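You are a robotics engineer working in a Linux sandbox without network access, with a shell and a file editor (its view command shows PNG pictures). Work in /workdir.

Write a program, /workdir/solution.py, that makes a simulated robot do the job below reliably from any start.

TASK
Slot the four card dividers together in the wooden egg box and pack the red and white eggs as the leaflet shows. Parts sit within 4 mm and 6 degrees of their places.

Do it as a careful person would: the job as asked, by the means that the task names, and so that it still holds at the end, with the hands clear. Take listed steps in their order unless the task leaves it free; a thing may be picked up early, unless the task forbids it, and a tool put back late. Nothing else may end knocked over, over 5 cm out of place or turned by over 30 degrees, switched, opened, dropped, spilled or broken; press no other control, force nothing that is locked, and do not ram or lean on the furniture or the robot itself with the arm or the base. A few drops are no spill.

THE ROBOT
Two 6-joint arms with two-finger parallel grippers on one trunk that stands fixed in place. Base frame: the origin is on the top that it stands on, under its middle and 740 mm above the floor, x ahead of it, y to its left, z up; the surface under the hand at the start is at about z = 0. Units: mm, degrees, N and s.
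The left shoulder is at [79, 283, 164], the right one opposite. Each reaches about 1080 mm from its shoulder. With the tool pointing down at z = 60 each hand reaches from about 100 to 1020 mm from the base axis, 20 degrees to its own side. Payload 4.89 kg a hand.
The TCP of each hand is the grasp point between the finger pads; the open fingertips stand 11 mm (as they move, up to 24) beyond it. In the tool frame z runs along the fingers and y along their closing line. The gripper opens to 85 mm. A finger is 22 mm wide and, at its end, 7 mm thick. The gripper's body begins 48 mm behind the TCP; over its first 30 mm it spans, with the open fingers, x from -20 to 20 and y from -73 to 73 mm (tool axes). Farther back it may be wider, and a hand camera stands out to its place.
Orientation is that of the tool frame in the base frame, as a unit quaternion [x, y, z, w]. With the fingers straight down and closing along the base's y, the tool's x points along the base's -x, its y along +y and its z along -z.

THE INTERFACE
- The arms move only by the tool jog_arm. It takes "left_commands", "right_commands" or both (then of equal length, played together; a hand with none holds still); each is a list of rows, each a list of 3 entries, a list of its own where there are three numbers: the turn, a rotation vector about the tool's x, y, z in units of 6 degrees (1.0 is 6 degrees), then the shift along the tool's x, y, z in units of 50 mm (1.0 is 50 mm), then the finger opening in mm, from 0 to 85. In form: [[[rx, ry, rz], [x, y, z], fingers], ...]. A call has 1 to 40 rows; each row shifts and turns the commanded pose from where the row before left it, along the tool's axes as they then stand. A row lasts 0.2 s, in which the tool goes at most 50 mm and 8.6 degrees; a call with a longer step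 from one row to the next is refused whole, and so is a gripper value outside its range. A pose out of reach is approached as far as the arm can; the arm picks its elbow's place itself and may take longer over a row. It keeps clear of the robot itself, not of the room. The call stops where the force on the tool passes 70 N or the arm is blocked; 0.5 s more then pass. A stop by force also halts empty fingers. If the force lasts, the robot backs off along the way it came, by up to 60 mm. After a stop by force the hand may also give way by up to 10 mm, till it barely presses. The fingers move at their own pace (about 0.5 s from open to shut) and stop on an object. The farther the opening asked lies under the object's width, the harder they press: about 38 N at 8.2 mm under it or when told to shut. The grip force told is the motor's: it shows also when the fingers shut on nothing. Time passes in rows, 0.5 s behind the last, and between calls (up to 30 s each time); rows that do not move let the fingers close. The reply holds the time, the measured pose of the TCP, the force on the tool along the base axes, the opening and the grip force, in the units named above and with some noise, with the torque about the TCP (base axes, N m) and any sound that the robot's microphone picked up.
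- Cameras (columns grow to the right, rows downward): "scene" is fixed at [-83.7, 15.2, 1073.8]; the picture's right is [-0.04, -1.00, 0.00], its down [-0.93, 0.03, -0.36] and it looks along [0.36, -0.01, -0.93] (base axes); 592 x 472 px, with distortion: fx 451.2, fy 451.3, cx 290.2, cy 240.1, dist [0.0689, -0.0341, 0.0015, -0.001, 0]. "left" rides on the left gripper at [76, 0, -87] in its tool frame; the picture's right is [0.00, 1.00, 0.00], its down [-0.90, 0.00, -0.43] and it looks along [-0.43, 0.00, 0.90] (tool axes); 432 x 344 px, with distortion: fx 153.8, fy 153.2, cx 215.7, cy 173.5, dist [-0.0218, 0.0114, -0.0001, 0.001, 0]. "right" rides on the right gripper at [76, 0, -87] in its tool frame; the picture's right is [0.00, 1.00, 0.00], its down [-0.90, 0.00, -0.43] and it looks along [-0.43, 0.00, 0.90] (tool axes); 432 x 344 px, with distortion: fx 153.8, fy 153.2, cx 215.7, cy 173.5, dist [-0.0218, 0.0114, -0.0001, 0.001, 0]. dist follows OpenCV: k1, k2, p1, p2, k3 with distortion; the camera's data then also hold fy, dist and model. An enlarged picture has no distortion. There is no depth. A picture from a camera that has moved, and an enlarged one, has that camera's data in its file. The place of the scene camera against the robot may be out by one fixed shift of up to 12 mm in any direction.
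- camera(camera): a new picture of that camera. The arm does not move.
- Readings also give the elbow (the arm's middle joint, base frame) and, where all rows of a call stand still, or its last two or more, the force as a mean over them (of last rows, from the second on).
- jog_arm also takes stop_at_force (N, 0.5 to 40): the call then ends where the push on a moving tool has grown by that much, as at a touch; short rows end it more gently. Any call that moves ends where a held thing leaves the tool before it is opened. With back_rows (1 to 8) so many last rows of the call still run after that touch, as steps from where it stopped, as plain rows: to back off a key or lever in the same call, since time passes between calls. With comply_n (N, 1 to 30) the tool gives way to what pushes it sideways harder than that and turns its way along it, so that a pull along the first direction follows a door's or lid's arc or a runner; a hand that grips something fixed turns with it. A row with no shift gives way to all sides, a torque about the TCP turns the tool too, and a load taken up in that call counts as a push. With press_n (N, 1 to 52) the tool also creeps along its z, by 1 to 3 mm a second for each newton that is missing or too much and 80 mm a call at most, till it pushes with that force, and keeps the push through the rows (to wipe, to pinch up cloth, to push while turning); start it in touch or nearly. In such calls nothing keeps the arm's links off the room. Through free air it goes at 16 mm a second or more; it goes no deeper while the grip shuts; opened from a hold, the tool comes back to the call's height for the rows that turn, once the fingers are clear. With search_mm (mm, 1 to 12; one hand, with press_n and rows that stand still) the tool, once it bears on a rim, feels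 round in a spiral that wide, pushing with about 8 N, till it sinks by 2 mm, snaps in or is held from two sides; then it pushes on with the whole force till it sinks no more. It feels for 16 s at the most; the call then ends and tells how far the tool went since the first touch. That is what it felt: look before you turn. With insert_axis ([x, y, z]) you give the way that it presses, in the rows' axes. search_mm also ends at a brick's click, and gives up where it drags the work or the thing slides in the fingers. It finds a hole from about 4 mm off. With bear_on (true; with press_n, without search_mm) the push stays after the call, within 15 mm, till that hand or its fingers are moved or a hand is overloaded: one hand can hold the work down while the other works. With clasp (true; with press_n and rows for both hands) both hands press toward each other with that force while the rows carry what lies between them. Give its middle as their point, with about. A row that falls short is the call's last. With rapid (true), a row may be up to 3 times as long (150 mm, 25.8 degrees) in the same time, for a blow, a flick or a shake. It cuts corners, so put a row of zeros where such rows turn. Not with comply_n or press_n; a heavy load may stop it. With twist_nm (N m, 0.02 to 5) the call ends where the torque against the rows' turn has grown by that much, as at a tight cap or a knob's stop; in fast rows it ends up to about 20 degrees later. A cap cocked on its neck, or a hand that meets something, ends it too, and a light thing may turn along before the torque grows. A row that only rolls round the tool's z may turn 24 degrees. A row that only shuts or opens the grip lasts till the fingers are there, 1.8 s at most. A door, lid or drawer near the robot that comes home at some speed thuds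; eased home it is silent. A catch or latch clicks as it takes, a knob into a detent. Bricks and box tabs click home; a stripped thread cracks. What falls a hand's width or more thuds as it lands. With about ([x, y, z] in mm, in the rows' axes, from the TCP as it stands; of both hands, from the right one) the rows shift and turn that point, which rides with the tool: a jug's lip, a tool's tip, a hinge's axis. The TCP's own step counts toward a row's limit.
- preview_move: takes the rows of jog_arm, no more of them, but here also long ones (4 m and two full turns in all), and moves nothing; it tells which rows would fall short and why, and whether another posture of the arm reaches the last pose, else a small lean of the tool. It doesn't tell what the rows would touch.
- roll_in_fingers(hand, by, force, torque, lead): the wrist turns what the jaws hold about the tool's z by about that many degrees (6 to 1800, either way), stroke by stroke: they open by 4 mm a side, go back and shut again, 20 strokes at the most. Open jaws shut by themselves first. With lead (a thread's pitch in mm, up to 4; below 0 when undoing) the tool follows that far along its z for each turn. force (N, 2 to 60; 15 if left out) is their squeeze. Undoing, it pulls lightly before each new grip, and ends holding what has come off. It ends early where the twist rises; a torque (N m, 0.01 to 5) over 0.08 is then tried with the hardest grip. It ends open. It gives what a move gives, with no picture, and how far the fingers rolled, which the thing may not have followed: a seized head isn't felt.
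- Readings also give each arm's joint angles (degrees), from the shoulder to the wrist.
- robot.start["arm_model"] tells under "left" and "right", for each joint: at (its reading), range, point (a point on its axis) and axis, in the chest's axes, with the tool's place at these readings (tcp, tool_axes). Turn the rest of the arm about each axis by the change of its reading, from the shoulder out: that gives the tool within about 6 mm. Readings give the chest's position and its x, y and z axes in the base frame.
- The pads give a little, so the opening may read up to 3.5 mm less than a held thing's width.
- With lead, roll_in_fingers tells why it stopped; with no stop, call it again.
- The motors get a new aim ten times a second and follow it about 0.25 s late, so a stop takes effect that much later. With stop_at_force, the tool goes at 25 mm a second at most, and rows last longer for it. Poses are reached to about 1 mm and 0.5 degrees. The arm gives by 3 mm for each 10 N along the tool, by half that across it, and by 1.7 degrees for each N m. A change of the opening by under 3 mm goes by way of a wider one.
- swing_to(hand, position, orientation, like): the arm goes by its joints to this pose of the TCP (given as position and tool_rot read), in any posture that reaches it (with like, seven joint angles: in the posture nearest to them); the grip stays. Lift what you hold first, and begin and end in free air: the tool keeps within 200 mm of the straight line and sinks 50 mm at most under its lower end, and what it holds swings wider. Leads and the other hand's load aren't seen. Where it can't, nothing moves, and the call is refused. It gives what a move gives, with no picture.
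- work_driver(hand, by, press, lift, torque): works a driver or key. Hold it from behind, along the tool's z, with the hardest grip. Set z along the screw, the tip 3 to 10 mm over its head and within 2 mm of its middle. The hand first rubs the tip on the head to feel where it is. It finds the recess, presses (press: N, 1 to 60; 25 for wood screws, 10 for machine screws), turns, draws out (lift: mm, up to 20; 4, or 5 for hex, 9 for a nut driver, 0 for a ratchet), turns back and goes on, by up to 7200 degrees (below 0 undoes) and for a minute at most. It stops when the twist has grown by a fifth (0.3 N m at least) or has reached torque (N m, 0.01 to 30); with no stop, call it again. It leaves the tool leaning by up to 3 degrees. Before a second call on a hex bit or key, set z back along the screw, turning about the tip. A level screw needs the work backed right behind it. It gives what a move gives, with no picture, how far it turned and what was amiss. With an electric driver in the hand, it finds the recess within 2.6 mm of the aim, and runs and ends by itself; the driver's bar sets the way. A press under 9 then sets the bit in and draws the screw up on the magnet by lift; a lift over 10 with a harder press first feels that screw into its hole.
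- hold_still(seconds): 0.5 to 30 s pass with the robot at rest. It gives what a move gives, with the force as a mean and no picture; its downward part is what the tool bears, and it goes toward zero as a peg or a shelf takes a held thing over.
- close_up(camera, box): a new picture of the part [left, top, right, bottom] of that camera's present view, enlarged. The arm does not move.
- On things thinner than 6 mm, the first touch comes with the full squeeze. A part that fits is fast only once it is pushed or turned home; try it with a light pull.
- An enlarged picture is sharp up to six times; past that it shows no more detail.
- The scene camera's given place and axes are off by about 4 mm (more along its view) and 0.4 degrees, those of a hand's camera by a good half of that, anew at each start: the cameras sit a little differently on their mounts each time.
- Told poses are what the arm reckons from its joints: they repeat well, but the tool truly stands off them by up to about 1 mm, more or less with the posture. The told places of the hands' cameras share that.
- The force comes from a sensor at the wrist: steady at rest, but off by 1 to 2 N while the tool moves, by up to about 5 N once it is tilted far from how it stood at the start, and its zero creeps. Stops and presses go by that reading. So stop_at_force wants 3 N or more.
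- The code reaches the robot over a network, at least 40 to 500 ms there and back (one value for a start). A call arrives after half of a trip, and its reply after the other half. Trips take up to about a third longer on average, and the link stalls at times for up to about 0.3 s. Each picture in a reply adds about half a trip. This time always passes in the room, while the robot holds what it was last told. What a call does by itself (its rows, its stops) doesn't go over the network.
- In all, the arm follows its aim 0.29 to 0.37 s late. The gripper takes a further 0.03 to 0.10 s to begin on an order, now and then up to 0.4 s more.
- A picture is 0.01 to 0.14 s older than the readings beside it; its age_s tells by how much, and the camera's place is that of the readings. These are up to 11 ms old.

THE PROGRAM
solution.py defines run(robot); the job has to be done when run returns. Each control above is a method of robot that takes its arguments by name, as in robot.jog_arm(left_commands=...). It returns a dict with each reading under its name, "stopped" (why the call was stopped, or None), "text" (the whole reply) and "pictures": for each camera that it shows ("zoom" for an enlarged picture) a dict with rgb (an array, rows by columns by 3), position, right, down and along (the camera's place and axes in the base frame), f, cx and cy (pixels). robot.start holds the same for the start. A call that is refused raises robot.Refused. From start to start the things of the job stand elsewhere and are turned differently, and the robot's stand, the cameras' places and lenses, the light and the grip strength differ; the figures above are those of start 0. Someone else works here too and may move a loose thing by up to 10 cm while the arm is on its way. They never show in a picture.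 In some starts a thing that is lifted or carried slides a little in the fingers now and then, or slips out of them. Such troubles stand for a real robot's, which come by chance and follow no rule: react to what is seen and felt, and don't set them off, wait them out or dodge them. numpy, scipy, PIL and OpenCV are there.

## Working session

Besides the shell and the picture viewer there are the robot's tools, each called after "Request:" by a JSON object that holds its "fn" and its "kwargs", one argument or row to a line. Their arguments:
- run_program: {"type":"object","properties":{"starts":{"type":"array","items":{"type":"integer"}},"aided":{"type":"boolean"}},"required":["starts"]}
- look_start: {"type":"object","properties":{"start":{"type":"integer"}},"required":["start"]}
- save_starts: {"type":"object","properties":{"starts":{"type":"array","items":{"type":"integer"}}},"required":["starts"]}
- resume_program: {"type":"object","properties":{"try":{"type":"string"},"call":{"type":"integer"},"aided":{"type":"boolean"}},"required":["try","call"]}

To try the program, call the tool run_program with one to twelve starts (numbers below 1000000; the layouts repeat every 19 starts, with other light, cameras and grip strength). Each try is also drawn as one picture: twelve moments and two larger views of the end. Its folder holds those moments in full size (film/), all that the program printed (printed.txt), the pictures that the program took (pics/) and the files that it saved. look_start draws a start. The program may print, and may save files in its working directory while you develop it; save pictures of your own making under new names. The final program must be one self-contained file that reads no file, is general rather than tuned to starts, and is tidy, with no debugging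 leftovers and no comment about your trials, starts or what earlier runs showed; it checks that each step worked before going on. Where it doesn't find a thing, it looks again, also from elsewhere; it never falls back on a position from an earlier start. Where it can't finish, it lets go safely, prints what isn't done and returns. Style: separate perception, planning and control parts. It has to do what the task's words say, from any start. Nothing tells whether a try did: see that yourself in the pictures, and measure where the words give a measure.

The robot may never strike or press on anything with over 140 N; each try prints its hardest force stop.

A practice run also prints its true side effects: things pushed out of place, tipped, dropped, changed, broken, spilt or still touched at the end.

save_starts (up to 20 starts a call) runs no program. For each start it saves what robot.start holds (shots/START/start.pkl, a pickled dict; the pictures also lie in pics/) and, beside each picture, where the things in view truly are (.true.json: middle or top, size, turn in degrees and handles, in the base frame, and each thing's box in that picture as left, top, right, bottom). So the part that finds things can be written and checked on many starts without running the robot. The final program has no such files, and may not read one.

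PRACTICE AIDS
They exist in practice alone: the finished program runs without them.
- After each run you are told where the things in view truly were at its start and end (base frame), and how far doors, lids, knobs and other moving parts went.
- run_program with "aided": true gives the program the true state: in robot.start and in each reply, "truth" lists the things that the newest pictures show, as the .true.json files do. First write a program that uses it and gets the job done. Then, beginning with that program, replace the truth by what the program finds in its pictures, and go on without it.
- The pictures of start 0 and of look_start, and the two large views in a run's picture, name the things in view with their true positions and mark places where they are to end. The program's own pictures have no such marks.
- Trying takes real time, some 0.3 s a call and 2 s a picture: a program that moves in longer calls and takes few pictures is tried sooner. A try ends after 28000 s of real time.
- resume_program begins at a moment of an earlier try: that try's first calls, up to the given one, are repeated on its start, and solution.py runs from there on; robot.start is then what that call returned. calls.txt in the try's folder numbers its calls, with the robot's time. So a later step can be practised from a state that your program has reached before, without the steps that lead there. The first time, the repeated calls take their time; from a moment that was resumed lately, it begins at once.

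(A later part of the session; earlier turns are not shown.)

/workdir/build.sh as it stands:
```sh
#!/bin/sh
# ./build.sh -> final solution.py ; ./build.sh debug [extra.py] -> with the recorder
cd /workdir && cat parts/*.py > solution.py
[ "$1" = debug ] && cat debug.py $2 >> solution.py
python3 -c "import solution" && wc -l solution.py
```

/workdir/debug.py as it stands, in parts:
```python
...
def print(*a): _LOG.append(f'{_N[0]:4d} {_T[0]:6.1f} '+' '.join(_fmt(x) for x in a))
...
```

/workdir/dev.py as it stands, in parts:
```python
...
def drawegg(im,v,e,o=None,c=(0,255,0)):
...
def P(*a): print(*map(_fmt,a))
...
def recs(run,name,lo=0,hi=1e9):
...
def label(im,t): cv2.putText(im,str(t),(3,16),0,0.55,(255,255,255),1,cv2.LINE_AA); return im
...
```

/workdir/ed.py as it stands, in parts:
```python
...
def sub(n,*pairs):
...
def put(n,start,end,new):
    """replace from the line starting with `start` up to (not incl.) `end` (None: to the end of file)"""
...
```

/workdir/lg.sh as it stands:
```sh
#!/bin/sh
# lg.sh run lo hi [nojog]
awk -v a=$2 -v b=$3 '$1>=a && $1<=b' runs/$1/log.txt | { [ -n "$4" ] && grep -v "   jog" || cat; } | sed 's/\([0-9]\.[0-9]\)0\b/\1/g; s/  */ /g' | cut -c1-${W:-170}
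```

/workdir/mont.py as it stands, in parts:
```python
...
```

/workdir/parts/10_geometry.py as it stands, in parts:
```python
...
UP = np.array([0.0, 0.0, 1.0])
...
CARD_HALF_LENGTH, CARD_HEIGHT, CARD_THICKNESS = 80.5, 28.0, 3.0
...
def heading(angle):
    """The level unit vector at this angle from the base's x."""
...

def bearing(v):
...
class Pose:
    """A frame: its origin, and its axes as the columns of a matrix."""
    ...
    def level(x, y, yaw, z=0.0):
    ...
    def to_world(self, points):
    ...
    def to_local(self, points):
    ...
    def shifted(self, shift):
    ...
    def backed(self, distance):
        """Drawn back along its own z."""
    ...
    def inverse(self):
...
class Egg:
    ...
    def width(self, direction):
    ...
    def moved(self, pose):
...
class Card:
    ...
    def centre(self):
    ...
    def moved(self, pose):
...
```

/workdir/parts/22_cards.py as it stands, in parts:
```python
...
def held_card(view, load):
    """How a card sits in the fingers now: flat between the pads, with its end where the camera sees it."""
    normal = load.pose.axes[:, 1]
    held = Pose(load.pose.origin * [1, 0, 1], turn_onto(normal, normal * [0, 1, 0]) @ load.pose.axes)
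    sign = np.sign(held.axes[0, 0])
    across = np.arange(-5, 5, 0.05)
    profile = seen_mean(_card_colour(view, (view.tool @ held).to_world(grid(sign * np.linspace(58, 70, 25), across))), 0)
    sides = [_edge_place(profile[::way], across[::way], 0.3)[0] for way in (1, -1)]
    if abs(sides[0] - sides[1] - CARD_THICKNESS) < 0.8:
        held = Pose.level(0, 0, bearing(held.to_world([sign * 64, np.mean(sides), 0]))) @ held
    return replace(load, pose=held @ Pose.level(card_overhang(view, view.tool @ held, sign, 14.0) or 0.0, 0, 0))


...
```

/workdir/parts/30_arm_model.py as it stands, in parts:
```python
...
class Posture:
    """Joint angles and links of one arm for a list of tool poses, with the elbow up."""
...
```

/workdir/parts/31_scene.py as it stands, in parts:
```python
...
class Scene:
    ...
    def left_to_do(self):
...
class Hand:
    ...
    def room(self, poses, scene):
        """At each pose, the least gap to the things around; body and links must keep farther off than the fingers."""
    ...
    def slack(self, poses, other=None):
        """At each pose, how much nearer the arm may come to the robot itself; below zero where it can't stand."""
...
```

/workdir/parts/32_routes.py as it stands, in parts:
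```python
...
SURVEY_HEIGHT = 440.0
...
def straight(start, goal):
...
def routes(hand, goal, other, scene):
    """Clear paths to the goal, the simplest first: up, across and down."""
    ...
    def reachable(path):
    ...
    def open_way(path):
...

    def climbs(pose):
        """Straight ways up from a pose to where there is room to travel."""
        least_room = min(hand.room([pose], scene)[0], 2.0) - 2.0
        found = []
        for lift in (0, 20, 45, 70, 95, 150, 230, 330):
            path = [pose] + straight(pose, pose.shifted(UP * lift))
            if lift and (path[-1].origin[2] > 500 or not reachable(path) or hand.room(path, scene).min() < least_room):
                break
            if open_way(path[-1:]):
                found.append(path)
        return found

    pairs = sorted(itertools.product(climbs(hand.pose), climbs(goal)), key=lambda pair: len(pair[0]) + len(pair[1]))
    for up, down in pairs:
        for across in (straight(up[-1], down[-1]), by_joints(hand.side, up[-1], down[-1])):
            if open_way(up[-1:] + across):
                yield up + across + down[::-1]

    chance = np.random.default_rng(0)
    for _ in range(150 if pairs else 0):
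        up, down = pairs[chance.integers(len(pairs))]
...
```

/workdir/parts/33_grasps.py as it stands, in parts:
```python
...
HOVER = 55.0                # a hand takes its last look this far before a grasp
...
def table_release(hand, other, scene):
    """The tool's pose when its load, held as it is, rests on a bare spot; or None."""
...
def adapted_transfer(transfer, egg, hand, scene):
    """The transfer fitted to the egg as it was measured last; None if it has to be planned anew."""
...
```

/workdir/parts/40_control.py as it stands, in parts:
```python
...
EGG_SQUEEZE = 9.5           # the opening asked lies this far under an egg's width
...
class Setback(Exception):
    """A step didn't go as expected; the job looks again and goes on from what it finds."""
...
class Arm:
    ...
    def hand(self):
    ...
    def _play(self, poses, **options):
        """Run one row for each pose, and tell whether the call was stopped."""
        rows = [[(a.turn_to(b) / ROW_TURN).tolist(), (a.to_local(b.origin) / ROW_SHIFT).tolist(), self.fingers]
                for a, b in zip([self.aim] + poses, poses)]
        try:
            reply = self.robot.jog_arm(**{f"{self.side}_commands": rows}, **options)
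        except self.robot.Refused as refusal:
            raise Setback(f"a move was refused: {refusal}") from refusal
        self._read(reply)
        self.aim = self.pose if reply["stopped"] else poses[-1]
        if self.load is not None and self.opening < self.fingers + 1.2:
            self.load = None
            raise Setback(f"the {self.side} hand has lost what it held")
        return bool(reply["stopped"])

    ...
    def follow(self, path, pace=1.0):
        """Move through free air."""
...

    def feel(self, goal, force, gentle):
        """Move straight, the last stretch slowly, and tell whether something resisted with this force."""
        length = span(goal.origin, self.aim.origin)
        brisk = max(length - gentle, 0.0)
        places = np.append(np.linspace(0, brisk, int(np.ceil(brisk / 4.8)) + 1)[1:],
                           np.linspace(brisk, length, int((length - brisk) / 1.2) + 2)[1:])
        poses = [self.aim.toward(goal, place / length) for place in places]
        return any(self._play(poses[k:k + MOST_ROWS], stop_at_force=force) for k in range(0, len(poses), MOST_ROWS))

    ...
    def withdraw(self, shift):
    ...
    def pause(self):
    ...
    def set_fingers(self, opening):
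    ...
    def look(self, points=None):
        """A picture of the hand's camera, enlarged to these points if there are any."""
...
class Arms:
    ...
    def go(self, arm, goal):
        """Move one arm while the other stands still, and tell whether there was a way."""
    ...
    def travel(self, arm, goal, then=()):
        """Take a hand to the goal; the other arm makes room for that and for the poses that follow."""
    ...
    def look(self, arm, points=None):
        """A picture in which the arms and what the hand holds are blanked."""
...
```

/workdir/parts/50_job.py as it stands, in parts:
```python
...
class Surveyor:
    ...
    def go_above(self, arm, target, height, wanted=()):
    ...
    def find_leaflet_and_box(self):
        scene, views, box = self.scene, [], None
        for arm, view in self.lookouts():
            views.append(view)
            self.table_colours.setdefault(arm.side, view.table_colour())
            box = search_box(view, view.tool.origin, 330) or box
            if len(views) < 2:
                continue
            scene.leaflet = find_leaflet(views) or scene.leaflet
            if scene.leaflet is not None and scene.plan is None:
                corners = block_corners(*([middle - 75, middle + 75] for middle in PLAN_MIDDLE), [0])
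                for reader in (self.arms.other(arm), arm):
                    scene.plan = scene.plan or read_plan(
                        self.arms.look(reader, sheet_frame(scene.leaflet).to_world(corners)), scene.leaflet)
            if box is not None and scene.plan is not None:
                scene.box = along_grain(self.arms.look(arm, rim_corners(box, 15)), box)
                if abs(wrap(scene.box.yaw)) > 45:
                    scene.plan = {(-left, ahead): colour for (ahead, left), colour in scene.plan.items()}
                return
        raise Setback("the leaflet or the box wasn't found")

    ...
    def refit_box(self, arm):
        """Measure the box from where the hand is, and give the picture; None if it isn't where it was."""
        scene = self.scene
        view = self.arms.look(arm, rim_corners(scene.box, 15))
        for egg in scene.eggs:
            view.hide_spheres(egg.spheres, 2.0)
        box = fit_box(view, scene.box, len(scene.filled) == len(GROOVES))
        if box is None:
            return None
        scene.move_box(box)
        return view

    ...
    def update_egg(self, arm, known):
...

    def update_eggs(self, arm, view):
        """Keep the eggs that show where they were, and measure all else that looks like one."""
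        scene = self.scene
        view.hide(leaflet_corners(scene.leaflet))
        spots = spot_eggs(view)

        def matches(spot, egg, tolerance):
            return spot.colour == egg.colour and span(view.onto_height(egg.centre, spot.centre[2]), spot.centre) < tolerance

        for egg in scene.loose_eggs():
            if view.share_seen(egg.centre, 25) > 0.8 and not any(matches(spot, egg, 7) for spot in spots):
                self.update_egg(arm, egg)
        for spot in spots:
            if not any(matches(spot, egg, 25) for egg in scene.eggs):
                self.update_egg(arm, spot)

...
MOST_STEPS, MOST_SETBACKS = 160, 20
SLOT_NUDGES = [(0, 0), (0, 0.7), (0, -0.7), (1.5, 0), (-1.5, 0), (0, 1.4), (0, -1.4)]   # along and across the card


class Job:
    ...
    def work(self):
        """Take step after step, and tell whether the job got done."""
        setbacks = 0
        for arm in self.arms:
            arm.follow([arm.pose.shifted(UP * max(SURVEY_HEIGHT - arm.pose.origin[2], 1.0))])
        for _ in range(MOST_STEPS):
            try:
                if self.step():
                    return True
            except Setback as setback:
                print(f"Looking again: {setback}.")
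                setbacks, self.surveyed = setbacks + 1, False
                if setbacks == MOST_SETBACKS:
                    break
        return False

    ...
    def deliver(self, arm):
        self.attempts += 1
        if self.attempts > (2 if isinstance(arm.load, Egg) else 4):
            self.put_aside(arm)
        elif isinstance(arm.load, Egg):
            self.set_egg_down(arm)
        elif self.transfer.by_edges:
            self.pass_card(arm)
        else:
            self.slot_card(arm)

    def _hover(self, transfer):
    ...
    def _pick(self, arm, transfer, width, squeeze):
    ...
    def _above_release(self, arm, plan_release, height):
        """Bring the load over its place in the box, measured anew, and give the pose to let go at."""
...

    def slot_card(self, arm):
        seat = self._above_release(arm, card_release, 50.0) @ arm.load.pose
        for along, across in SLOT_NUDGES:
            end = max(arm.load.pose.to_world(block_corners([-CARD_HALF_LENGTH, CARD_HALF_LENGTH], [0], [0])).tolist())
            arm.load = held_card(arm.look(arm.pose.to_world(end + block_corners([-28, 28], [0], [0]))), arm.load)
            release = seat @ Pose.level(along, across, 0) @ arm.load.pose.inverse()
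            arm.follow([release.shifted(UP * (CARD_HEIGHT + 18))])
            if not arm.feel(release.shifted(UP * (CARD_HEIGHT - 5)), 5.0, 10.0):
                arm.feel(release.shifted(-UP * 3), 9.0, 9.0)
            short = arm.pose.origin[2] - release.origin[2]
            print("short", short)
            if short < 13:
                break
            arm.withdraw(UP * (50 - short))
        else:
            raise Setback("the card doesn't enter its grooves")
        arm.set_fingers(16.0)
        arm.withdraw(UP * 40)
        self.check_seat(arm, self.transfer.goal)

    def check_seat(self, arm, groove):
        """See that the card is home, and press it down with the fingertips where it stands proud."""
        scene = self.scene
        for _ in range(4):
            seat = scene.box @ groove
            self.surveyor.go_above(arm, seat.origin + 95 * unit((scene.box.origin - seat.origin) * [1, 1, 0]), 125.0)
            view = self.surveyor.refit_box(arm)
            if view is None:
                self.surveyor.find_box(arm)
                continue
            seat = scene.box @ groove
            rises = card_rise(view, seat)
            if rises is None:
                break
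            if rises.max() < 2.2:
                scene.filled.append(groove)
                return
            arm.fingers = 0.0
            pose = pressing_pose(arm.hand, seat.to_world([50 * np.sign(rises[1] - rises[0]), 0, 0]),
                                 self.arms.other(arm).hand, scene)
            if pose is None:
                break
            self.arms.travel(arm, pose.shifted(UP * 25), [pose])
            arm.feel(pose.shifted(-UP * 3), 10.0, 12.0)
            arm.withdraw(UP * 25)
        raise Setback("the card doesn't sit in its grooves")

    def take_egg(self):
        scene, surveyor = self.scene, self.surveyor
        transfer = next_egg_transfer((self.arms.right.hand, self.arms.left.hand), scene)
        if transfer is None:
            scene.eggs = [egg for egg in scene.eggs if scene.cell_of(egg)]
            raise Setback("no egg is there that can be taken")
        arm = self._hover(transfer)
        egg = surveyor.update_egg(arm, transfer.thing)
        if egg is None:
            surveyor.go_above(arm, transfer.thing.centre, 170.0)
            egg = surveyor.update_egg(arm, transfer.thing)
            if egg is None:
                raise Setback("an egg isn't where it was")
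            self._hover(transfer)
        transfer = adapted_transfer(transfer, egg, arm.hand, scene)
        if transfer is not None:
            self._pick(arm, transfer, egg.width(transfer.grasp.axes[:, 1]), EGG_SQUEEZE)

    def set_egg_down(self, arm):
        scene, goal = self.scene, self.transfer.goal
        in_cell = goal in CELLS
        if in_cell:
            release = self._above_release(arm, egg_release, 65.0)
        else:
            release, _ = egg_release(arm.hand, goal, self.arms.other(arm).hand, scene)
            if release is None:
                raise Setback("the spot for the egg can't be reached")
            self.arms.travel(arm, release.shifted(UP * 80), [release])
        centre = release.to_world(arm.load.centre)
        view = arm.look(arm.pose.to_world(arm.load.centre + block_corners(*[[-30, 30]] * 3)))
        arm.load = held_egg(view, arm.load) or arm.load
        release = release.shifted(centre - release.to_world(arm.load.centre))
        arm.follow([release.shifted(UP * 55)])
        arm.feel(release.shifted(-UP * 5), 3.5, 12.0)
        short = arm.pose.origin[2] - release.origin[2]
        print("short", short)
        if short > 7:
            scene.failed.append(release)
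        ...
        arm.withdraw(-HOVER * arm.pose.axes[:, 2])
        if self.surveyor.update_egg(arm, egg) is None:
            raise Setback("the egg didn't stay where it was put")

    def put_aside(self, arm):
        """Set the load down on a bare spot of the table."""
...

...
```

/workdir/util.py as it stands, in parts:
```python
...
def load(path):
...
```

```bash
cd /workdir && ./lg.sh 014_start33 282 319 | cut -c1-140; cat > t1.py <<'EOF'
from dev import *
ims=[]
for key,a,r in recs('014_start33','measure_egg',283,319):
    if a[1].colour=='red' and a[1].centre[0]<200:
        im=a[0].raw; drawegg(im,a[0],r or a[1]); ims.append(cv2.resize(label(im,key),(380,300)))
cv2.imwrite('tmp/a.png',np.hstack(ims[:5]))
EOF
timeout 550 python3 t1.py
```

```text
 282 422.8 measure_egg R[289.6 20.6 42.6] t3 b-38 14.16 => R[288.5 21.6 44.4] t0
 282 422.8 # take_egg
 282 422.8 next_egg_transfer => right R[ 127.4 -265.9 29. ] t0 g<[ 127.6 -259.9 53.7] y87.7 l16> o62 -> (1, 1) c79
 284 426.9 jog r 11 (128.3, -244.3, 106.9) F (-1.1, -0.3, 0.4) M (0.08, -0.18, 0.02) 62.8 0.0 
 285 426.9 measure_egg R[ 127.4 -265.9 29. ] t0 0.0 => R[ 127.9 -265.7 29.5] t0
 286 428.8 jog r 2 (128.6, -247.8, 98.1) F (-1.8, -0.7, 0.9) M (0.14, -0.29, 0.06) 62.8 0.0 
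 287 431.9 jog r 11 6.0 (127.7, -260.1, 55.1) F (-1.5, -0.4, 0.4) M (0.08, -0.24, 0.05) 62.8 0.1 
 288 433.1 jog r 1 (128.1, -259.7, 56.1) F (-1.9, -1.0, 3.8) M (0.05, -0.19, 0.03) 39.7 21.3 
 289 434.1 jog r 1 (128.1, -259.7, 56.1) F (-2.1, -0.8, 4.1) M (0.06, -0.24, 0.05) 39.7 21.1 
 290 435.8 jog r 5 (127.7, -259.7, 66.9) F (-1.7, -0.9, 0.2) M (0.15, -0.27, 0.05) 37.6 0.1 STOP
 290 435.8 !! (stopped in row 5 (right hand): the held thing left the tool; the commanded pose is now the measured one)
 290 435.8 Looking again: the right arm was held up on its way.
 290 435.8 # set_egg_down right
 292 440.2 jog r 16 (338.8, -24.8, 135.5) F (-1.6, -0.2, 0.5) M (0.02, -0.21, 0.02) 34.4 0.1 
 292 440.2 Looking again: the right hand has lost what it held.
 292 440.2 # survey
 294 443.8 jog r 12 (339.2, -170.7, 440.7) F (-0.2, -0.9, -0.3) M (0.12, 0.0, -0.02) 34.4 0.1 
 295 443.8 search_box => <[286.6 17.6 0. ] y3.0>
 296 443.8 measure_egg W[ 324.2 -427.7 21. ] t113 b-89 0.0 => W[ 322.4 -428.6 21.1] t113 b-89
 297 443.8 measure_egg W[ 435.4 -330. 29.9] t0 0.0 => W[ 434. -331.2 29.9] t0
 298 443.8 measure_egg R[ 127. -267. 26.] t0 0.0 => R[ 126.8 -267.1 29.1] t0
 299 443.8 measure_egg W[ 277. -282. 26.] t0 4.0 => None
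 300 443.8 measure_egg W[ 274. -342. 26.] t0 4.0 => None
 301 443.8 measure_egg W[ 346. -279. 26.] t0 4.0 => None
 302 443.8 measure_egg W[ 343. -336. 26.] t0 4.0 => None
 303 443.8 measure_egg W[ 217. -348. 26.] t0 4.0 => None
 303 443.8 # take_egg
 303 443.8 next_egg_transfer => right R[ 126.8 -267.1 29.1] t0 g<[ 126. -261.1 53.7] y97.5 l16> o62 -> (1, 1) c81
 305 453.4 jog r 15 (123.9, -246.4, 107.0) F (-1.4, -0.6, 0.5) M (0.11, -0.23, 0.06) 62.4 0.0 
 306 453.4 measure_egg R[ 126.8 -267.1 29.1] t0 0.0 => None
 306 453.4 measure_egg R[ 126.8 -267.1 29.1] t0 0.0 => None
 308 458.4 jog r 17 (155.9, -259.2, 169.9) F (-1.0, -0.9, 0.1) M (0.12, -0.12, -0.01) 62.4 0.0 
 309 458.4 measure_egg R[ 126.8 -267.1 29.1] t0 0.0 => None
 309 458.4 measure_egg R[ 126.8 -267.1 29.1] t0 0.0 => None
 309 458.4 Looking again: an egg isn't where it was.
 309 458.4 # survey
 311 462.6 jog r 12 (340.4, -170.2, 439.4) F (-1.0, -0.8, -0.1) M (0.11, -0.12, -0.02) 62.4 0.1 
 312 462.6 search_box => <[286.6 17.6 0. ] y3.0>
 313 462.6 measure_egg R[ 130. -180. 26.] t0 0.0 => R[ 129.9 -178.4 21.2] t116 b90
 314 462.6 measure_egg W[ 277. -282. 26.] t0 4.0 => None
 315 462.6 measure_egg W[ 277. -339. 26.] t0 4.0 => None
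 316 462.6 measure_egg W[ 343. -276. 26.] t0 4.0 => None
 317 462.6 measure_egg W[ 340. -336. 26.] t0 4.0 => None
 318 462.6 measure_egg W[ 217. -348. 26.] t0 4.0 => None
 319 462.6 measure_egg W[ 400. -210. 26.] t0 4.0 => None
 319 462.6 # take_egg
 319 462.6 next_egg_transfer => right R[ 129.9 -178.4 21.2] t116 b90 g<[ 134.5 -166.4 34.6] y100.7 l54> o62 -> R[ 530. -425. 29.] t0 c251
```

View /workdir/tmp/a.png

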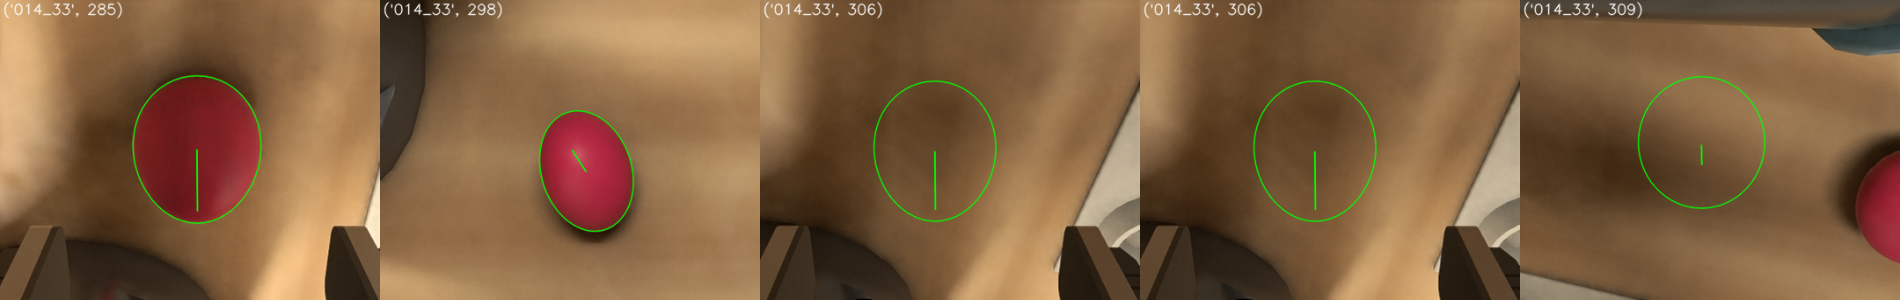

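```bash
cd /workdir && sed -n 302,306p runs/014_start33/calls.txt; cat > t1.py <<'EOF'
from dev import *
for key,a,r in recs('014_start33','next_egg_transfer',303,303):
    (hand,other),scene=a; hand=replace(hand,opening=r.opening)
    path=next(routes(hand,r.grasp.backed(HOVER),other,scene))
    print(len(path)); 
    for p,j,ro in list(zip(path,Posture('right',path).joints,hand.room(path,scene)))[::5]: P(p,j,ro)
EOF
timeout 550 python3 t1.py; cat runs/014_start33/printed.txt | tail -3; grep -l "isn't where" runs/01[24]*/log.txt
```

```text
302 448.3 s close_up
303 448.8 s close_up
304 449.6 s preview_move
305 453.4 s jog_arm
306 453.6 s close_up
38
<[ 339.2 -170.7  440.7] y179.9> [ 20.8 -17.4  90.7  73.5  90.   20.9] 332.15
<[ 313.9 -179.6  401.4] y170.3 l2> [ 22.3 -22.2  99.8  78.6  91.9  32.1] 341.73
<[ 282.2 -190.6  352.3] y158.3 l5> [ 24.8 -27.5 110.1  83.9  94.5  46.5] 331.77
<[ 250.6 -201.7  303.1] y146.3 l7> [ 27.8 -31.8 119.3  88.2  97.1  61.6] 281.89
<[ 219.  -212.8  254. ] y134.3 l10> [ 31.4 -35.1 127.7  91.7  99.5  77.4] 232.38
<[ 187.3 -223.9  204.9] y122.2 l12> [ 35.4 -37.3 135.3  94.9 101.4  93.8] 183.25
<[ 155.7 -235.   155.7] y109.9 l14> [ 39.7 -38.  142.4  98.2 102.6 110.6] 81.90
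<[ 124.  -246.1  106.6] y97.5 l16> [ 44.1 -36.8 149.  102.5 102.8 127.6] 43.28
 309  458.4 Looking again: an egg isn't where it was.
 418  648.4 Looking again: the egg didn't stay where it was put.
 420  656.0 Not done: 0 dividers and 2 eggs are not in their places. cpu 50 wall 1077
runs/012_start15/log.txt
runs/012_start7/log.txt
runs/012_start9/log.txt
runs/014_start33/log.txt
```

```bash
cd /workdir && python3 - <<'EOF'
from ed import *
sub(22,("held = Pose.level(0, 0, bearing(held.to_world([sign * 64, np.mean(sides), 0]))) @ held","held = held @ Pose.level(0, np.mean(sides), 0)"))
put(32,"    def climbs(pose):","    pairs = sorted",'''    def climbs_along(pose, direction):
        least_room = min(hand.room([pose], scene)[0], 2.0) - 2.0
        found = []
        for lift in (0, 20, 45, 70, 95, 150, 230, 330):
            path = [pose] + straight(pose, pose.shifted(direction * lift))
            if lift and (path[-1].origin[2] > 500 or not reachable(path) or hand.room(path, scene).min() < least_room):
                break
            if open_way(path[-1:]):
                found.append(path)
        return found

    def climbs(pose):
        """Straight ways from a pose up to where there is room to travel, slanting only if they must."""
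        directions = [UP] + [UP + slant * heading(angle) for slant in (0.3, 0.8) for angle in range(0, 360, 45)]
        return next(filter(None, (climbs_along(pose, direction) for direction in directions)), [])

''')
sub(40,("""                self.aim = self.pose
                raise Setback(f"the {self.side} arm was held up""","""                self.aim = self.pose
                self.pause()
                raise Setback(f"the {self.side} arm was held up"""),
("""    def feel(self""",'''    def settle(self, goal, points):
        """Correct the aim until these points of the tool stand where the goal has them."""
        for _ in range(4):
            print("err", (goal.to_local(self.pose.to_world(points)) - points).ravel())
            if np.abs(self.pose.to_world(points) - goal.to_world(points))[:, :2].max() < 0.3:
                return
            self._play([goal @ self.pose.inverse() @ self.aim])

    def feel(self'''))
sub(50,("""SLOT_NUDGES = [(0, 0), (0, 0.7), (0, -0.7), (1.5, 0), (-1.5, 0), (0, 1.4), (0, -1.4)]   # along and across the card
""","""SLOT_NUDGES = [(0, 0, 0), (0, 0, 0.5), (0, 0, -0.5), (0, 0.7, 0), (0, -0.7, 0),     # along the card, across it, turn
               (1.5, 0, 0), (-1.5, 0, 0), (0, 1.4, 0), (0, -1.4, 0), (0, 0, 1.0), (0, 0, -1.0)]
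"""))
put(50,"    def slot_card(","    def check_seat(",'''    def slot_card(self, arm):
        seat = self._above_release(arm, card_release, 50.0) @ arm.load.pose
        for nudge in SLOT_NUDGES:
            ends = arm.load.pose.to_world([[-CARD_HALF_LENGTH, 0, 0], [CARD_HALF_LENGTH, 0, 0]])
            in_sight = ends[ends[:, 0].argmax()] + [[-28, 0, 0], [28, 0, 0]]
            arm.load = held_card(arm.look(arm.pose.to_world(in_sight)), arm.load)
            release = seat @ Pose.level(*nudge) @ arm.load.pose.inverse()
            over_rim = release.shifted(UP * (CARD_HEIGHT + 4))
            arm.follow([over_rim.shifted(UP * 14)])
            if not arm.feel(over_rim, 5.0, 0.0):
                arm.settle(over_rim, ends)
                if not arm.feel(arm.aim.shifted(-UP * 10), 5.0, 10.0):
                    print("in ", (release.to_local(arm.pose.to_world(ends)) - ends).ravel())
                    arm.feel(arm.aim.shifted(-UP * (CARD_HEIGHT - 3)), 9.0, 9.0)
            short = arm.pose.origin[2] - release.origin[2]
            print("short", short, (release.to_local(arm.pose.to_world(ends)) - ends).ravel())
            if short < 13:
                break
            arm.withdraw(UP * max(50 - short, 5))
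        else:
            raise Setback("the card doesn't enter its grooves")
        arm.set_fingers(16.0)
        arm.withdraw(UP * 40)
        self.check_seat(arm, self.transfer.goal)

''')
sub(50,("""    def update_eggs(self""",'''    def find_egg(self, arm, known):
        """Measure an egg from where the hand is, else from above it; None if it isn't there."""
        egg = self.update_egg(arm, known)
        if egg is None:
            self.scene.eggs.append(known)
            self.go_above(arm, known.centre, 170.0)
            egg = self.update_egg(arm, known)
        return egg

    def update_eggs(self'''),
("""        egg = surveyor.update_egg(arm, transfer.thing)
        if egg is None:
            surveyor.go_above(arm, transfer.thing.centre, 170.0)
            egg = surveyor.update_egg(arm, transfer.thing)
            if egg is None:
                raise Setback("an egg isn't where it was")
            self._hover(transfer)
        transfer = adapted_transfer(transfer, egg, arm.hand, scene)
        if transfer is not None:
            self._pick(arm, transfer, egg.width(transfer.grasp.axes[:, 1]), EGG_SQUEEZE)
""","""        egg = self.surveyor.find_egg(arm, transfer.thing)
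        if egg is None:
            raise Setback("an egg isn't where it was")
        adapted = adapted_transfer(transfer, egg, arm.hand, scene)
        if adapted is not None:
            self._hover(transfer)
            self._pick(arm, adapted, egg.width(adapted.grasp.axes[:, 1]), EGG_SQUEEZE)
"""),
("        scene, surveyor = self.scene, self.surveyor\n","        scene = self.scene\n"),
("if self.surveyor.update_egg(arm, egg) is None:","if self.surveyor.find_egg(arm, egg) is None:"))
put(50,"    def put_aside(",None,'''    def _let_down(self, arm):
        """Lower the load until it rests on something, and let go."""
        spheres = arm.load.moved(arm.pose).spheres
        arm.feel(arm.aim.shifted(-UP * ((spheres[:, 2] - spheres[:, 3]).min() + 8)), 3.5, 16.0)
        arm.set_fingers(arm.opening + 18)
        arm.withdraw(-HOVER * arm.pose.axes[:, 2])

    def put_aside(self, arm):
        """Set the load down on a bare spot of the table, or where it is if the hand gets to none."""
        release = table_release(arm.hand, self.arms.other(arm).hand, self.scene)
        self.surveyed = False
        try:
            if release is not None:
                self.arms.travel(arm, release.shifted(UP * 80), [release])
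        finally:
            if arm.load is not None:
                self._let_down(arm)

    def clear_away(self):
        """Set down what a hand still holds, and take both hands off the table."""
        for arm in sorted(self.arms, key=lambda arm: arm.load is None):
            for action in [self.put_aside] * (arm.load is not None) + [self.arms.park]:
                try:
                    action(arm)
                except Setback as setback:
                    print(f"While clearing away, {setback}.")


def run(robot):
    job = Job(robot)
    done = job.work()
    job.clear_away()
    print("The dividers are slotted and the eggs packed." if done else f"Not done: {job.scene.left_to_do()}.")
''')
sub(50,("""        setbacks = 0
        for arm in self.arms:
            arm.follow([arm.pose.shifted(UP * max(SURVEY_HEIGHT - arm.pose.origin[2], 1.0))])
""","        setbacks = 0\n"),
("""        scene, views, box = self.scene, [], None
""","""        scene, views, box = self.scene, [], None
        for arm in self.arms:
            if scene.leaflet is None and arm.pose.origin[2] < SURVEY_HEIGHT - 5:
                arm.follow([arm.pose.shifted(UP * (SURVEY_HEIGHT - arm.pose.origin[2]))])
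"""),
("""        if self.attempts > (2 if isinstance(arm.load, Egg) else 4):
""","""        if self.attempts > (2 if isinstance(arm.load, Egg) else 3):
            self.scene.failed.append(self.transfer.grasp)
"""))
EOF
cat > t1.py <<'EOF'
from dev import *
for run,n in (('014_start35',349),('014_start37',286)):
    for key,a,r in list(recs(run,'egg_release',n,n))[-1:]:
        hand,goal,other,scene=a
        t=time.time(); p=next(routes(hand,r[0].shifted(UP*65),other,scene),None); P(time.time()-t,p[:8:2]); print(hand.slack(p).min())
EOF
timeout 550 python3 t1.py; cat > tmp/cardsonly.py <<'EOF'
def _stop(self): raise RuntimeError('cards done')
Job.take_egg=_stop
_tb.format_exc=lambda f=_tb.format_exc: f()[-20:] if 'cards done' in f() else f()
EOF
./build.sh debug tmp/cardsonly.py
```

```text
0.22 (<[95.1 17.2 68.8] y-172.5 l16>, <[109.1  17.2  86.3] y-172.5 l16>, <[123.1  17.2 103.8] y-172.5 l16>, <[137.1  17.2 121.3] y-172.5 l16>)
5.310335939601831
0.16 (<[ 223.1 -421.6   68.9] y-149.3 l16>, <[ 229.1 -421.6   88.9] y-149.3 l16>, <[ 235.1 -421.6  108.9] y-149.3 l16>, <[ 241.1 -421.6  128.9] y-149.3 l16>)
-0.5127682375347149
2609 solution.py
```

Request:
{"fn": "run_program", "kwargs": {
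  "starts": [37,33,22,26,5,3]
}}

```text
start 37: the program ran to its end; ended at 212 s after 168 calls; force stops 0; side effects: none; picture: runs/015_start37/film.png
truly, at the start (base frame, mm): wooden egg box middle [315.0, 16.0, 21.0], turned -89.0 degrees; card divider middle [239.0, 225.0, 22.0], turned -90.0 degrees; card divider middle [281.0, 225.0, 22.0], turned -90.0 degrees; card divider middle [323.0, 225.0, 22.0], turned -90.0 degrees; card divider middle [365.0, 225.0, 22.0], turned -90.0 degrees; red salted egg middle [152.0, 40.0, 29.0], turned 155.0 degrees; red salted egg middle [357.0, -224.0, 33.0], turned 95.0 degrees; red salted egg middle [124.0, -129.0, 29.0], turned 157.0 degrees; white boiled egg middle [447.0, -254.0, 29.0], turned 30.0 degrees; white boiled egg middle [430.0, -138.0, 29.0], turned -75.0 degrees; white boiled egg middle [352.0, -150.0, 33.0], turned -142.0 degrees; white boiled egg middle [147.0, -211.0, 20.0], turned -86.0 degrees; egg leaflet middle [620.0, -47.0, 133.0], turned -91.0 degrees; divider block middle [302.0, 225.0, 8.0], turned -90.0 degrees; yellow t-shirt middle [343.0, -537.0, 32.0], its own corners (two of the hem, then the upper outer ends) [[348.0, -616.0, 1.0], [339.0, -544.0, 1.0], [441.0, -487.0, 1.0], [266.0, -592.0, 1.0]], the middle of its top edge [365.0, -453.0, 5.0], 21% lying open; pulp egg tray middle [312.0, -255.0, 8.0], turned -90.0 degrees
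truly, at the end (base frame, mm): 
 168  211.9 !! CRASH meError: cards done

 168  211.9 !! CRASH meError: cards done
 cpu 14 wall 226

start 33: the program ran to its end; ended at 240 s after 185 calls; force stops 0; side effects: none; picture: runs/015_start33/film.png
truly, at the start (base frame, mm): 
truly, at the end (base frame, mm): wooden egg box middle [289.0, 20.0, 21.0], turned -86.0 degrees; card divider middle [263.0, 18.0, 28.0], turned -86.0 degrees; card divider middle [291.0, -6.0, 28.0], turned -176.0 degrees; card divider middle [315.0, 22.0, 28.0], turned -86.0 degrees; card divider middle [288.0, 45.0, 28.0], turned -176.0 degrees; red salted egg middle [453.0, -62.0, 29.0], turned 90.0 degrees; red salted egg middle [118.0, -126.0, 29.0], turned -84.0 degrees; red salted egg middle [236.0, -406.0, 29.0], turned 118.0 degrees; red salted egg middle [128.0, -266.0, 29.0], turned -65.0 degrees; red salted egg middle [330.0, -221.0, 33.0], turned 77.0 degrees; white boiled egg middle [323.0, -428.0, 21.0], turned -15.0 degrees; white boiled egg middle [347.0, -104.0, 20.0], turned 22.0 degrees; white boiled egg middle [458.0, -249.0, 29.0], turned 82.0 degrees; white boiled egg middle [434.0, -331.0, 29.0], turned -12.0 degrees; divider block middle [294.0, 231.0, 8.0], turned -88.0 degrees; egg leaflet middle [615.0, -110.0, 133.0], turned -86.0 degrees
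 185  239.5 !! CRASH meError: cards done

 185  239.5 !! CRASH meError: cards done
 cpu 17 wall 254

start 22: the program ran to its end; ended at 232 s after 173 calls; force stops 0; side effects: none; picture: runs/015_start22/film.png
truly, at the start (base frame, mm): 
truly, at the end (base frame, mm): 
 173  232.1 !! CRASH meError: cards done

 173  232.1 !! CRASH meError: cards done
 cpu 15 wall 240

start 26: the program ran to its end; ended at 321 s after 224 calls; force stops 0; side effects: none; picture: runs/015_start26/film.png
truly, at the start (base frame, mm): 
truly, at the end (base frame, mm): wooden egg box middle [285.0, 113.0, 21.0], turned -87.0 degrees; card divider middle [260.0, 111.0, 28.0], turned -87.0 degrees; card divider middle [287.0, 87.0, 28.0], turned -177.0 degrees; card divider middle [312.0, 114.0, 28.0], turned -87.0 degrees; card divider middle [284.0, 138.0, 28.0], turned -177.0 degrees; red salted egg middle [445.0, -2.0, 29.0], turned -92.0 degrees; red salted egg middle [446.0, -163.0, 29.0], turned -97.0 degrees; red salted egg middle [123.0, -306.0, 29.0], turned 153.0 degrees; red salted egg middle [305.0, -9.0, 20.0], turned 4.0 degrees; red salted egg middle [524.0, -254.0, 29.0], turned -143.0 degrees; white boiled egg middle [130.0, -111.0, 29.0], turned 62.0 degrees; white boiled egg middle [382.0, -85.0, 33.0], turned 90.0 degrees; white boiled egg middle [467.0, 79.0, 29.0], turned 70.0 degrees; white boiled egg middle [245.0, -289.0, 29.0], turned -102.0 degrees; divider block middle [304.0, 338.0, 8.0], turned -86.0 degrees; egg leaflet middle [623.0, 17.0, 133.0], turned -91.0 degrees
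 224  320.8 !! CRASH meError: cards done

 224  320.8 !! CRASH meError: cards done
 cpu 14 wall 339

start 5: the program ran to its end; ended at 433 s after 290 calls; force stops 0; side effects: none; picture: runs/015_start5/film.png
truly, at the start (base frame, mm): 
truly, at the end (base frame, mm): 
 290  431.9 !! CRASH meError: cards done

 290  431.9 !! CRASH meError: cards done
 cpu 16 wall 467

start 3: the program ran to its end; ended at 259 s after 213 calls; force stops 0; side effects: none; picture: runs/015_start3/film.png
truly, at the start (base frame, mm): 
truly, at the end (base frame, mm): 
 213  258.4 !! CRASH meError: cards done

 213  258.4 !! CRASH meError: cards done
 cpu 14 wall 284
```

```bash
cd /workdir; for d in runs/015_*; do echo "== $d"; grep -E " (err|in|short) " $d/log.txt | python3 -c "
import sys,re
line=''
for l in sys.stdin:
    w=l.split(); v=[float(x) for x in re.search(r'\[(.*)\]',l).group(1).split()]
    line+=' %s(%.1f|%.1f %.1f)'%({'err':'','in':'IN','short':'S'+w[3][:4]}[w[2]],v[0],v[1],v[4])
    if w[2]=='short': print(line); line=''
"; done
```

```text
== runs/015_start22
 (-0.0|-0.2 -0.1) IN(0.0|-0.1 0.0) S-0.0(-0.1|0.0 -0.1)
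 (0.1|-0.1 0.5) (0.0|-0.1 0.5) (-1.0|0.1 -0.9) (0.4|0.8 -0.2) IN(0.1|-0.1 0.2) S-0.5(0.2|-0.3 -0.0)
 (-0.1|0.1 0.1) IN(0.1|0.3 0.3) S-0.3(-0.0|0.0 -0.0)
 (0.4|-0.2 -0.6) (-0.1|0.3 1.2) (-0.6|-0.4 -0.8) (0.3|-0.2 -0.6) IN(0.0|-0.1 0.9) S0.16(0.2|-0.2 0.5)
== runs/015_start26
 (0.4|-0.0 0.0) (-0.7|0.3 0.4) (-0.0|-1.0 -0.9) (0.2|0.1 0.2) S25.7(0.4|-0.1 0.4)
 (0.1|0.2 0.5) (0.0|0.2 0.5) (-0.1|-0.2 -1.1) (0.1|0.0 0.5) S26.7(-0.0|-0.6 -0.5)
 (0.0|0.3 -0.0) (0.1|0.3 -0.0) (-0.1|-0.4 -0.7) (0.0|-0.9 0.1) IN(-0.2|0.2 0.7) S-0.8(0.3|0.7 0.8)
 (0.2|-0.2 -0.7) (0.2|0.2 0.9) (-0.8|1.0 0.3) (0.6|-1.0 0.0) S26.7(-9.0|-0.2 -0.7)
 (0.1|0.6 -0.0) (0.3|-0.1 0.6) (-0.0|-0.5 -1.0) (-0.0|-0.1 0.7) S25.9(-8.9|0.5 0.2)
 (0.1|0.4 0.1) (-0.2|-0.7 -0.9) (-0.1|-0.4 0.6) (0.1|0.3 -0.1) S25.9(-9.2|0.5 0.4)
 (0.5|-0.6 -0.3) (-0.4|-0.6 -0.2) (-0.4|0.8 0.9) (0.7|0.2 -0.9) S24.3(-8.7|-0.1 0.0)
 (0.2|-0.2 -0.2) S24.5(-8.0|0.4 0.8)
 (-0.4|-0.1 0.0) IN(-7.5|-0.2 0.2) S-0.4(1.2|-0.4 -0.0)
 (-0.0|-0.3 0.1) IN(0.2|-0.0 0.4) S-0.1(-0.1|-0.2 0.2)
 (-0.4|0.3 -0.2) (-0.6|-0.4 0.3) (0.6|-0.0 -0.9) (0.1|0.2 0.6) IN(0.0|0.1 0.5) S-0.6(-0.1|-0.2 0.2)
== runs/015_start3
 (0.2|-0.4 -0.0) (-0.3|0.4 0.8) (0.3|0.0 -0.9) (0.6|-0.6 -0.2) IN(-0.5|-0.0 0.0) S-0.5(-0.5|0.4 0.2)
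 (0.2|0.3 0.2) IN(-0.1|-0.1 -0.2) S-0.7(0.1|0.1 -0.0)
 (-0.3|-0.4 -0.1) (0.5|0.3 0.4) (-0.4|-0.4 -0.3) (-0.4|-0.3 -0.2) S26.1(0.5|-0.2 -0.1)
 (0.2|0.2 0.4) (0.2|0.1 0.3) (-0.6|0.1 -0.8) (0.2|0.2 0.5) IN(0.0|-0.0 -0.2) S-0.3(-0.0|0.1 -0.1)
 (-0.1|0.1 -0.3) S25.9(-0.1|-0.5 -0.9)
 (-0.2|-0.2 0.4) (-0.2|-0.1 0.5) (-0.2|0.4 -0.2) (0.3|0.9 0.2) S24.9(-0.2|-0.8 -0.6)
 (0.4|-0.1 -0.0) (0.4|0.0 0.1) (-0.6|-0.4 -0.3) (0.3|0.1 0.1) S24.7(-0.5|0.6 0.5)
 (0.3|0.5 0.5) (-0.1|-0.5 -0.4) (0.0|-0.5 -0.5) (-0.4|0.6 0.6) S25.6(0.4|-0.5 -0.6)
 (-0.1|0.1 0.2) S25.4(-0.2|0.0 -0.1)
 (0.3|0.0 0.1) IN(0.3|0.4 0.2) S-0.1(0.7|-0.1 -0.1)
== runs/015_start33
 (-0.3|-0.3 -0.3) (0.5|0.1 0.1) (-0.2|1.0 1.0) (-0.2|-0.6 -0.6) IN(0.7|-0.7 -0.4) S-0.7(0.6|-0.3 -0.1)
 (-0.1|-0.5 0.1) (-0.1|0.7 -0.3) (-0.1|0.2 0.1) IN(-0.2|0.1 0.0) S-0.5(0.0|-0.4 -0.5)
 (-0.3|-0.2 -0.2) (0.7|0.5 0.5) (-0.3|-0.2 -0.2) IN(-0.2|0.0 0.0) S-0.8(-0.5|-0.5 -0.5)
 (0.1|-0.5 0.1) (0.2|0.4 -0.7) (-0.4|0.0 0.6) (0.0|-0.1 0.1) IN(0.1|-0.2 0.4) S-1.0(0.0|-0.5 0.1)
== runs/015_start37
 (-0.3|0.7 0.2) (0.8|-1.0 -0.2) (-0.1|0.6 0.1) (-0.1|0.6 0.1) IN(0.1|-0.1 0.3) S-0.4(0.2|-0.0 0.3)
 (-0.1|-0.1 0.2) IN(0.2|0.6 0.7) S-0.0(0.1|0.6 0.5)
 (-0.2|-0.1 0.0) IN(-0.5|-0.4 -0.3) S-0.1(-0.7|-0.7 -0.9)
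 (-0.2|0.1 0.5) (-0.3|0.9 -0.2) (1.0|-0.2 0.3) (-0.2|-0.9 -0.5) IN(-0.2|0.0 0.5) S-0.5(-0.3|-0.2 -0.1)
== runs/015_start5
 (0.3|-0.3 -0.3) (-0.4|-0.3 -0.0) (0.6|-0.4 -0.1) (-0.5|1.5 0.2) IN(0.6|-0.4 -0.1) S2.39(0.2|-0.5 -0.3)
 (0.4|0.0 -0.0) (0.3|-0.1 -0.1) (-0.7|-0.3 -0.3) (-0.1|0.7 0.6) S26.1(-0.2|0.1 -0.3)
 (0.2|-0.3 0.1) S26.3(0.1|0.0 0.4)
 (-0.2|-0.4 -0.3) (-0.3|-0.4 -0.3) (0.7|0.9 1.1) (-0.1|-0.5 -0.4) S26.4(-0.5|0.6 -0.9)
 (0.3|0.1 0.1) S26.4(0.1|0.0 -0.0)
 (-0.1|-0.4 0.5) (-0.1|0.2 -0.2) S26.3(-0.2|-0.2 -0.6)
 (0.2|-0.1 -0.5) (0.1|-0.2 -0.6) (-0.0|0.9 0.5) (0.2|-0.6 0.0) S26.7(0.4|0.5 1.1)
 (-0.3|0.3 -0.4) (-0.3|-0.2 0.1) IN(-0.2|-0.5 -0.3) S-0.5(0.3|-0.6 -0.3)
 (0.3|-0.4 -0.1) (-0.7|-0.7 -0.4) (0.3|0.5 0.8) (0.1|0.9 -0.2) S26.2(-0.1|-0.2 0.1)
 (0.1|-0.0 0.2) S26.2(-0.0|-0.0 0.2)
 (0.0|-0.1 0.2) S26.4(-0.4|0.1 0.5)
 (-0.2|0.8 -0.3) (-0.2|-0.9 -0.6) (1.1|0.2 0.5) (-0.3|0.2 0.4) S25.8(-0.5|-0.7 -0.4)
 (-0.1|0.1 0.1) S26.2(-0.3|0.1 0.4)
 (0.4|0.3 0.6) (0.4|0.9 -0.2) (-0.7|-0.6 -0.3) (0.5|-0.6 -0.3) IN(0.2|0.1 0.4) S-0.4(0.2|0.1 0.4)
 (-0.1|0.3 0.5) (-0.0|0.2 0.4) (-0.0|0.9 -0.3) (0.0|-0.9 -0.7) S25.5(0.0|-0.3 -0.1)
 (-0.0|-0.0 0.2) S25.3(-0.1|-0.1 -0.1)
 (-0.3|0.3 0.1) (1.0|0.4 0.2) (-0.0|-0.9 -1.0) (-0.3|0.2 0.0) S24.7(-0.4|0.3 0.8)
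 (0.5|-0.6 -0.3) (-0.7|0.6 0.9) (0.6|0.3 -0.8) (-0.5|-0.4 -0.2) S25.4(0.4|0.3 0.1)
 (-0.5|0.2 0.2) (0.6|0.1 0.2) (-0.1|-0.8 -1.0) (-0.3|0.1 0.1) S25.1(-0.1|0.6 0.8)
 (-0.0|-0.1 -0.1) IN(0.6|0.0 0.3) S-0.7(0.5|-0.0 0.3)
```

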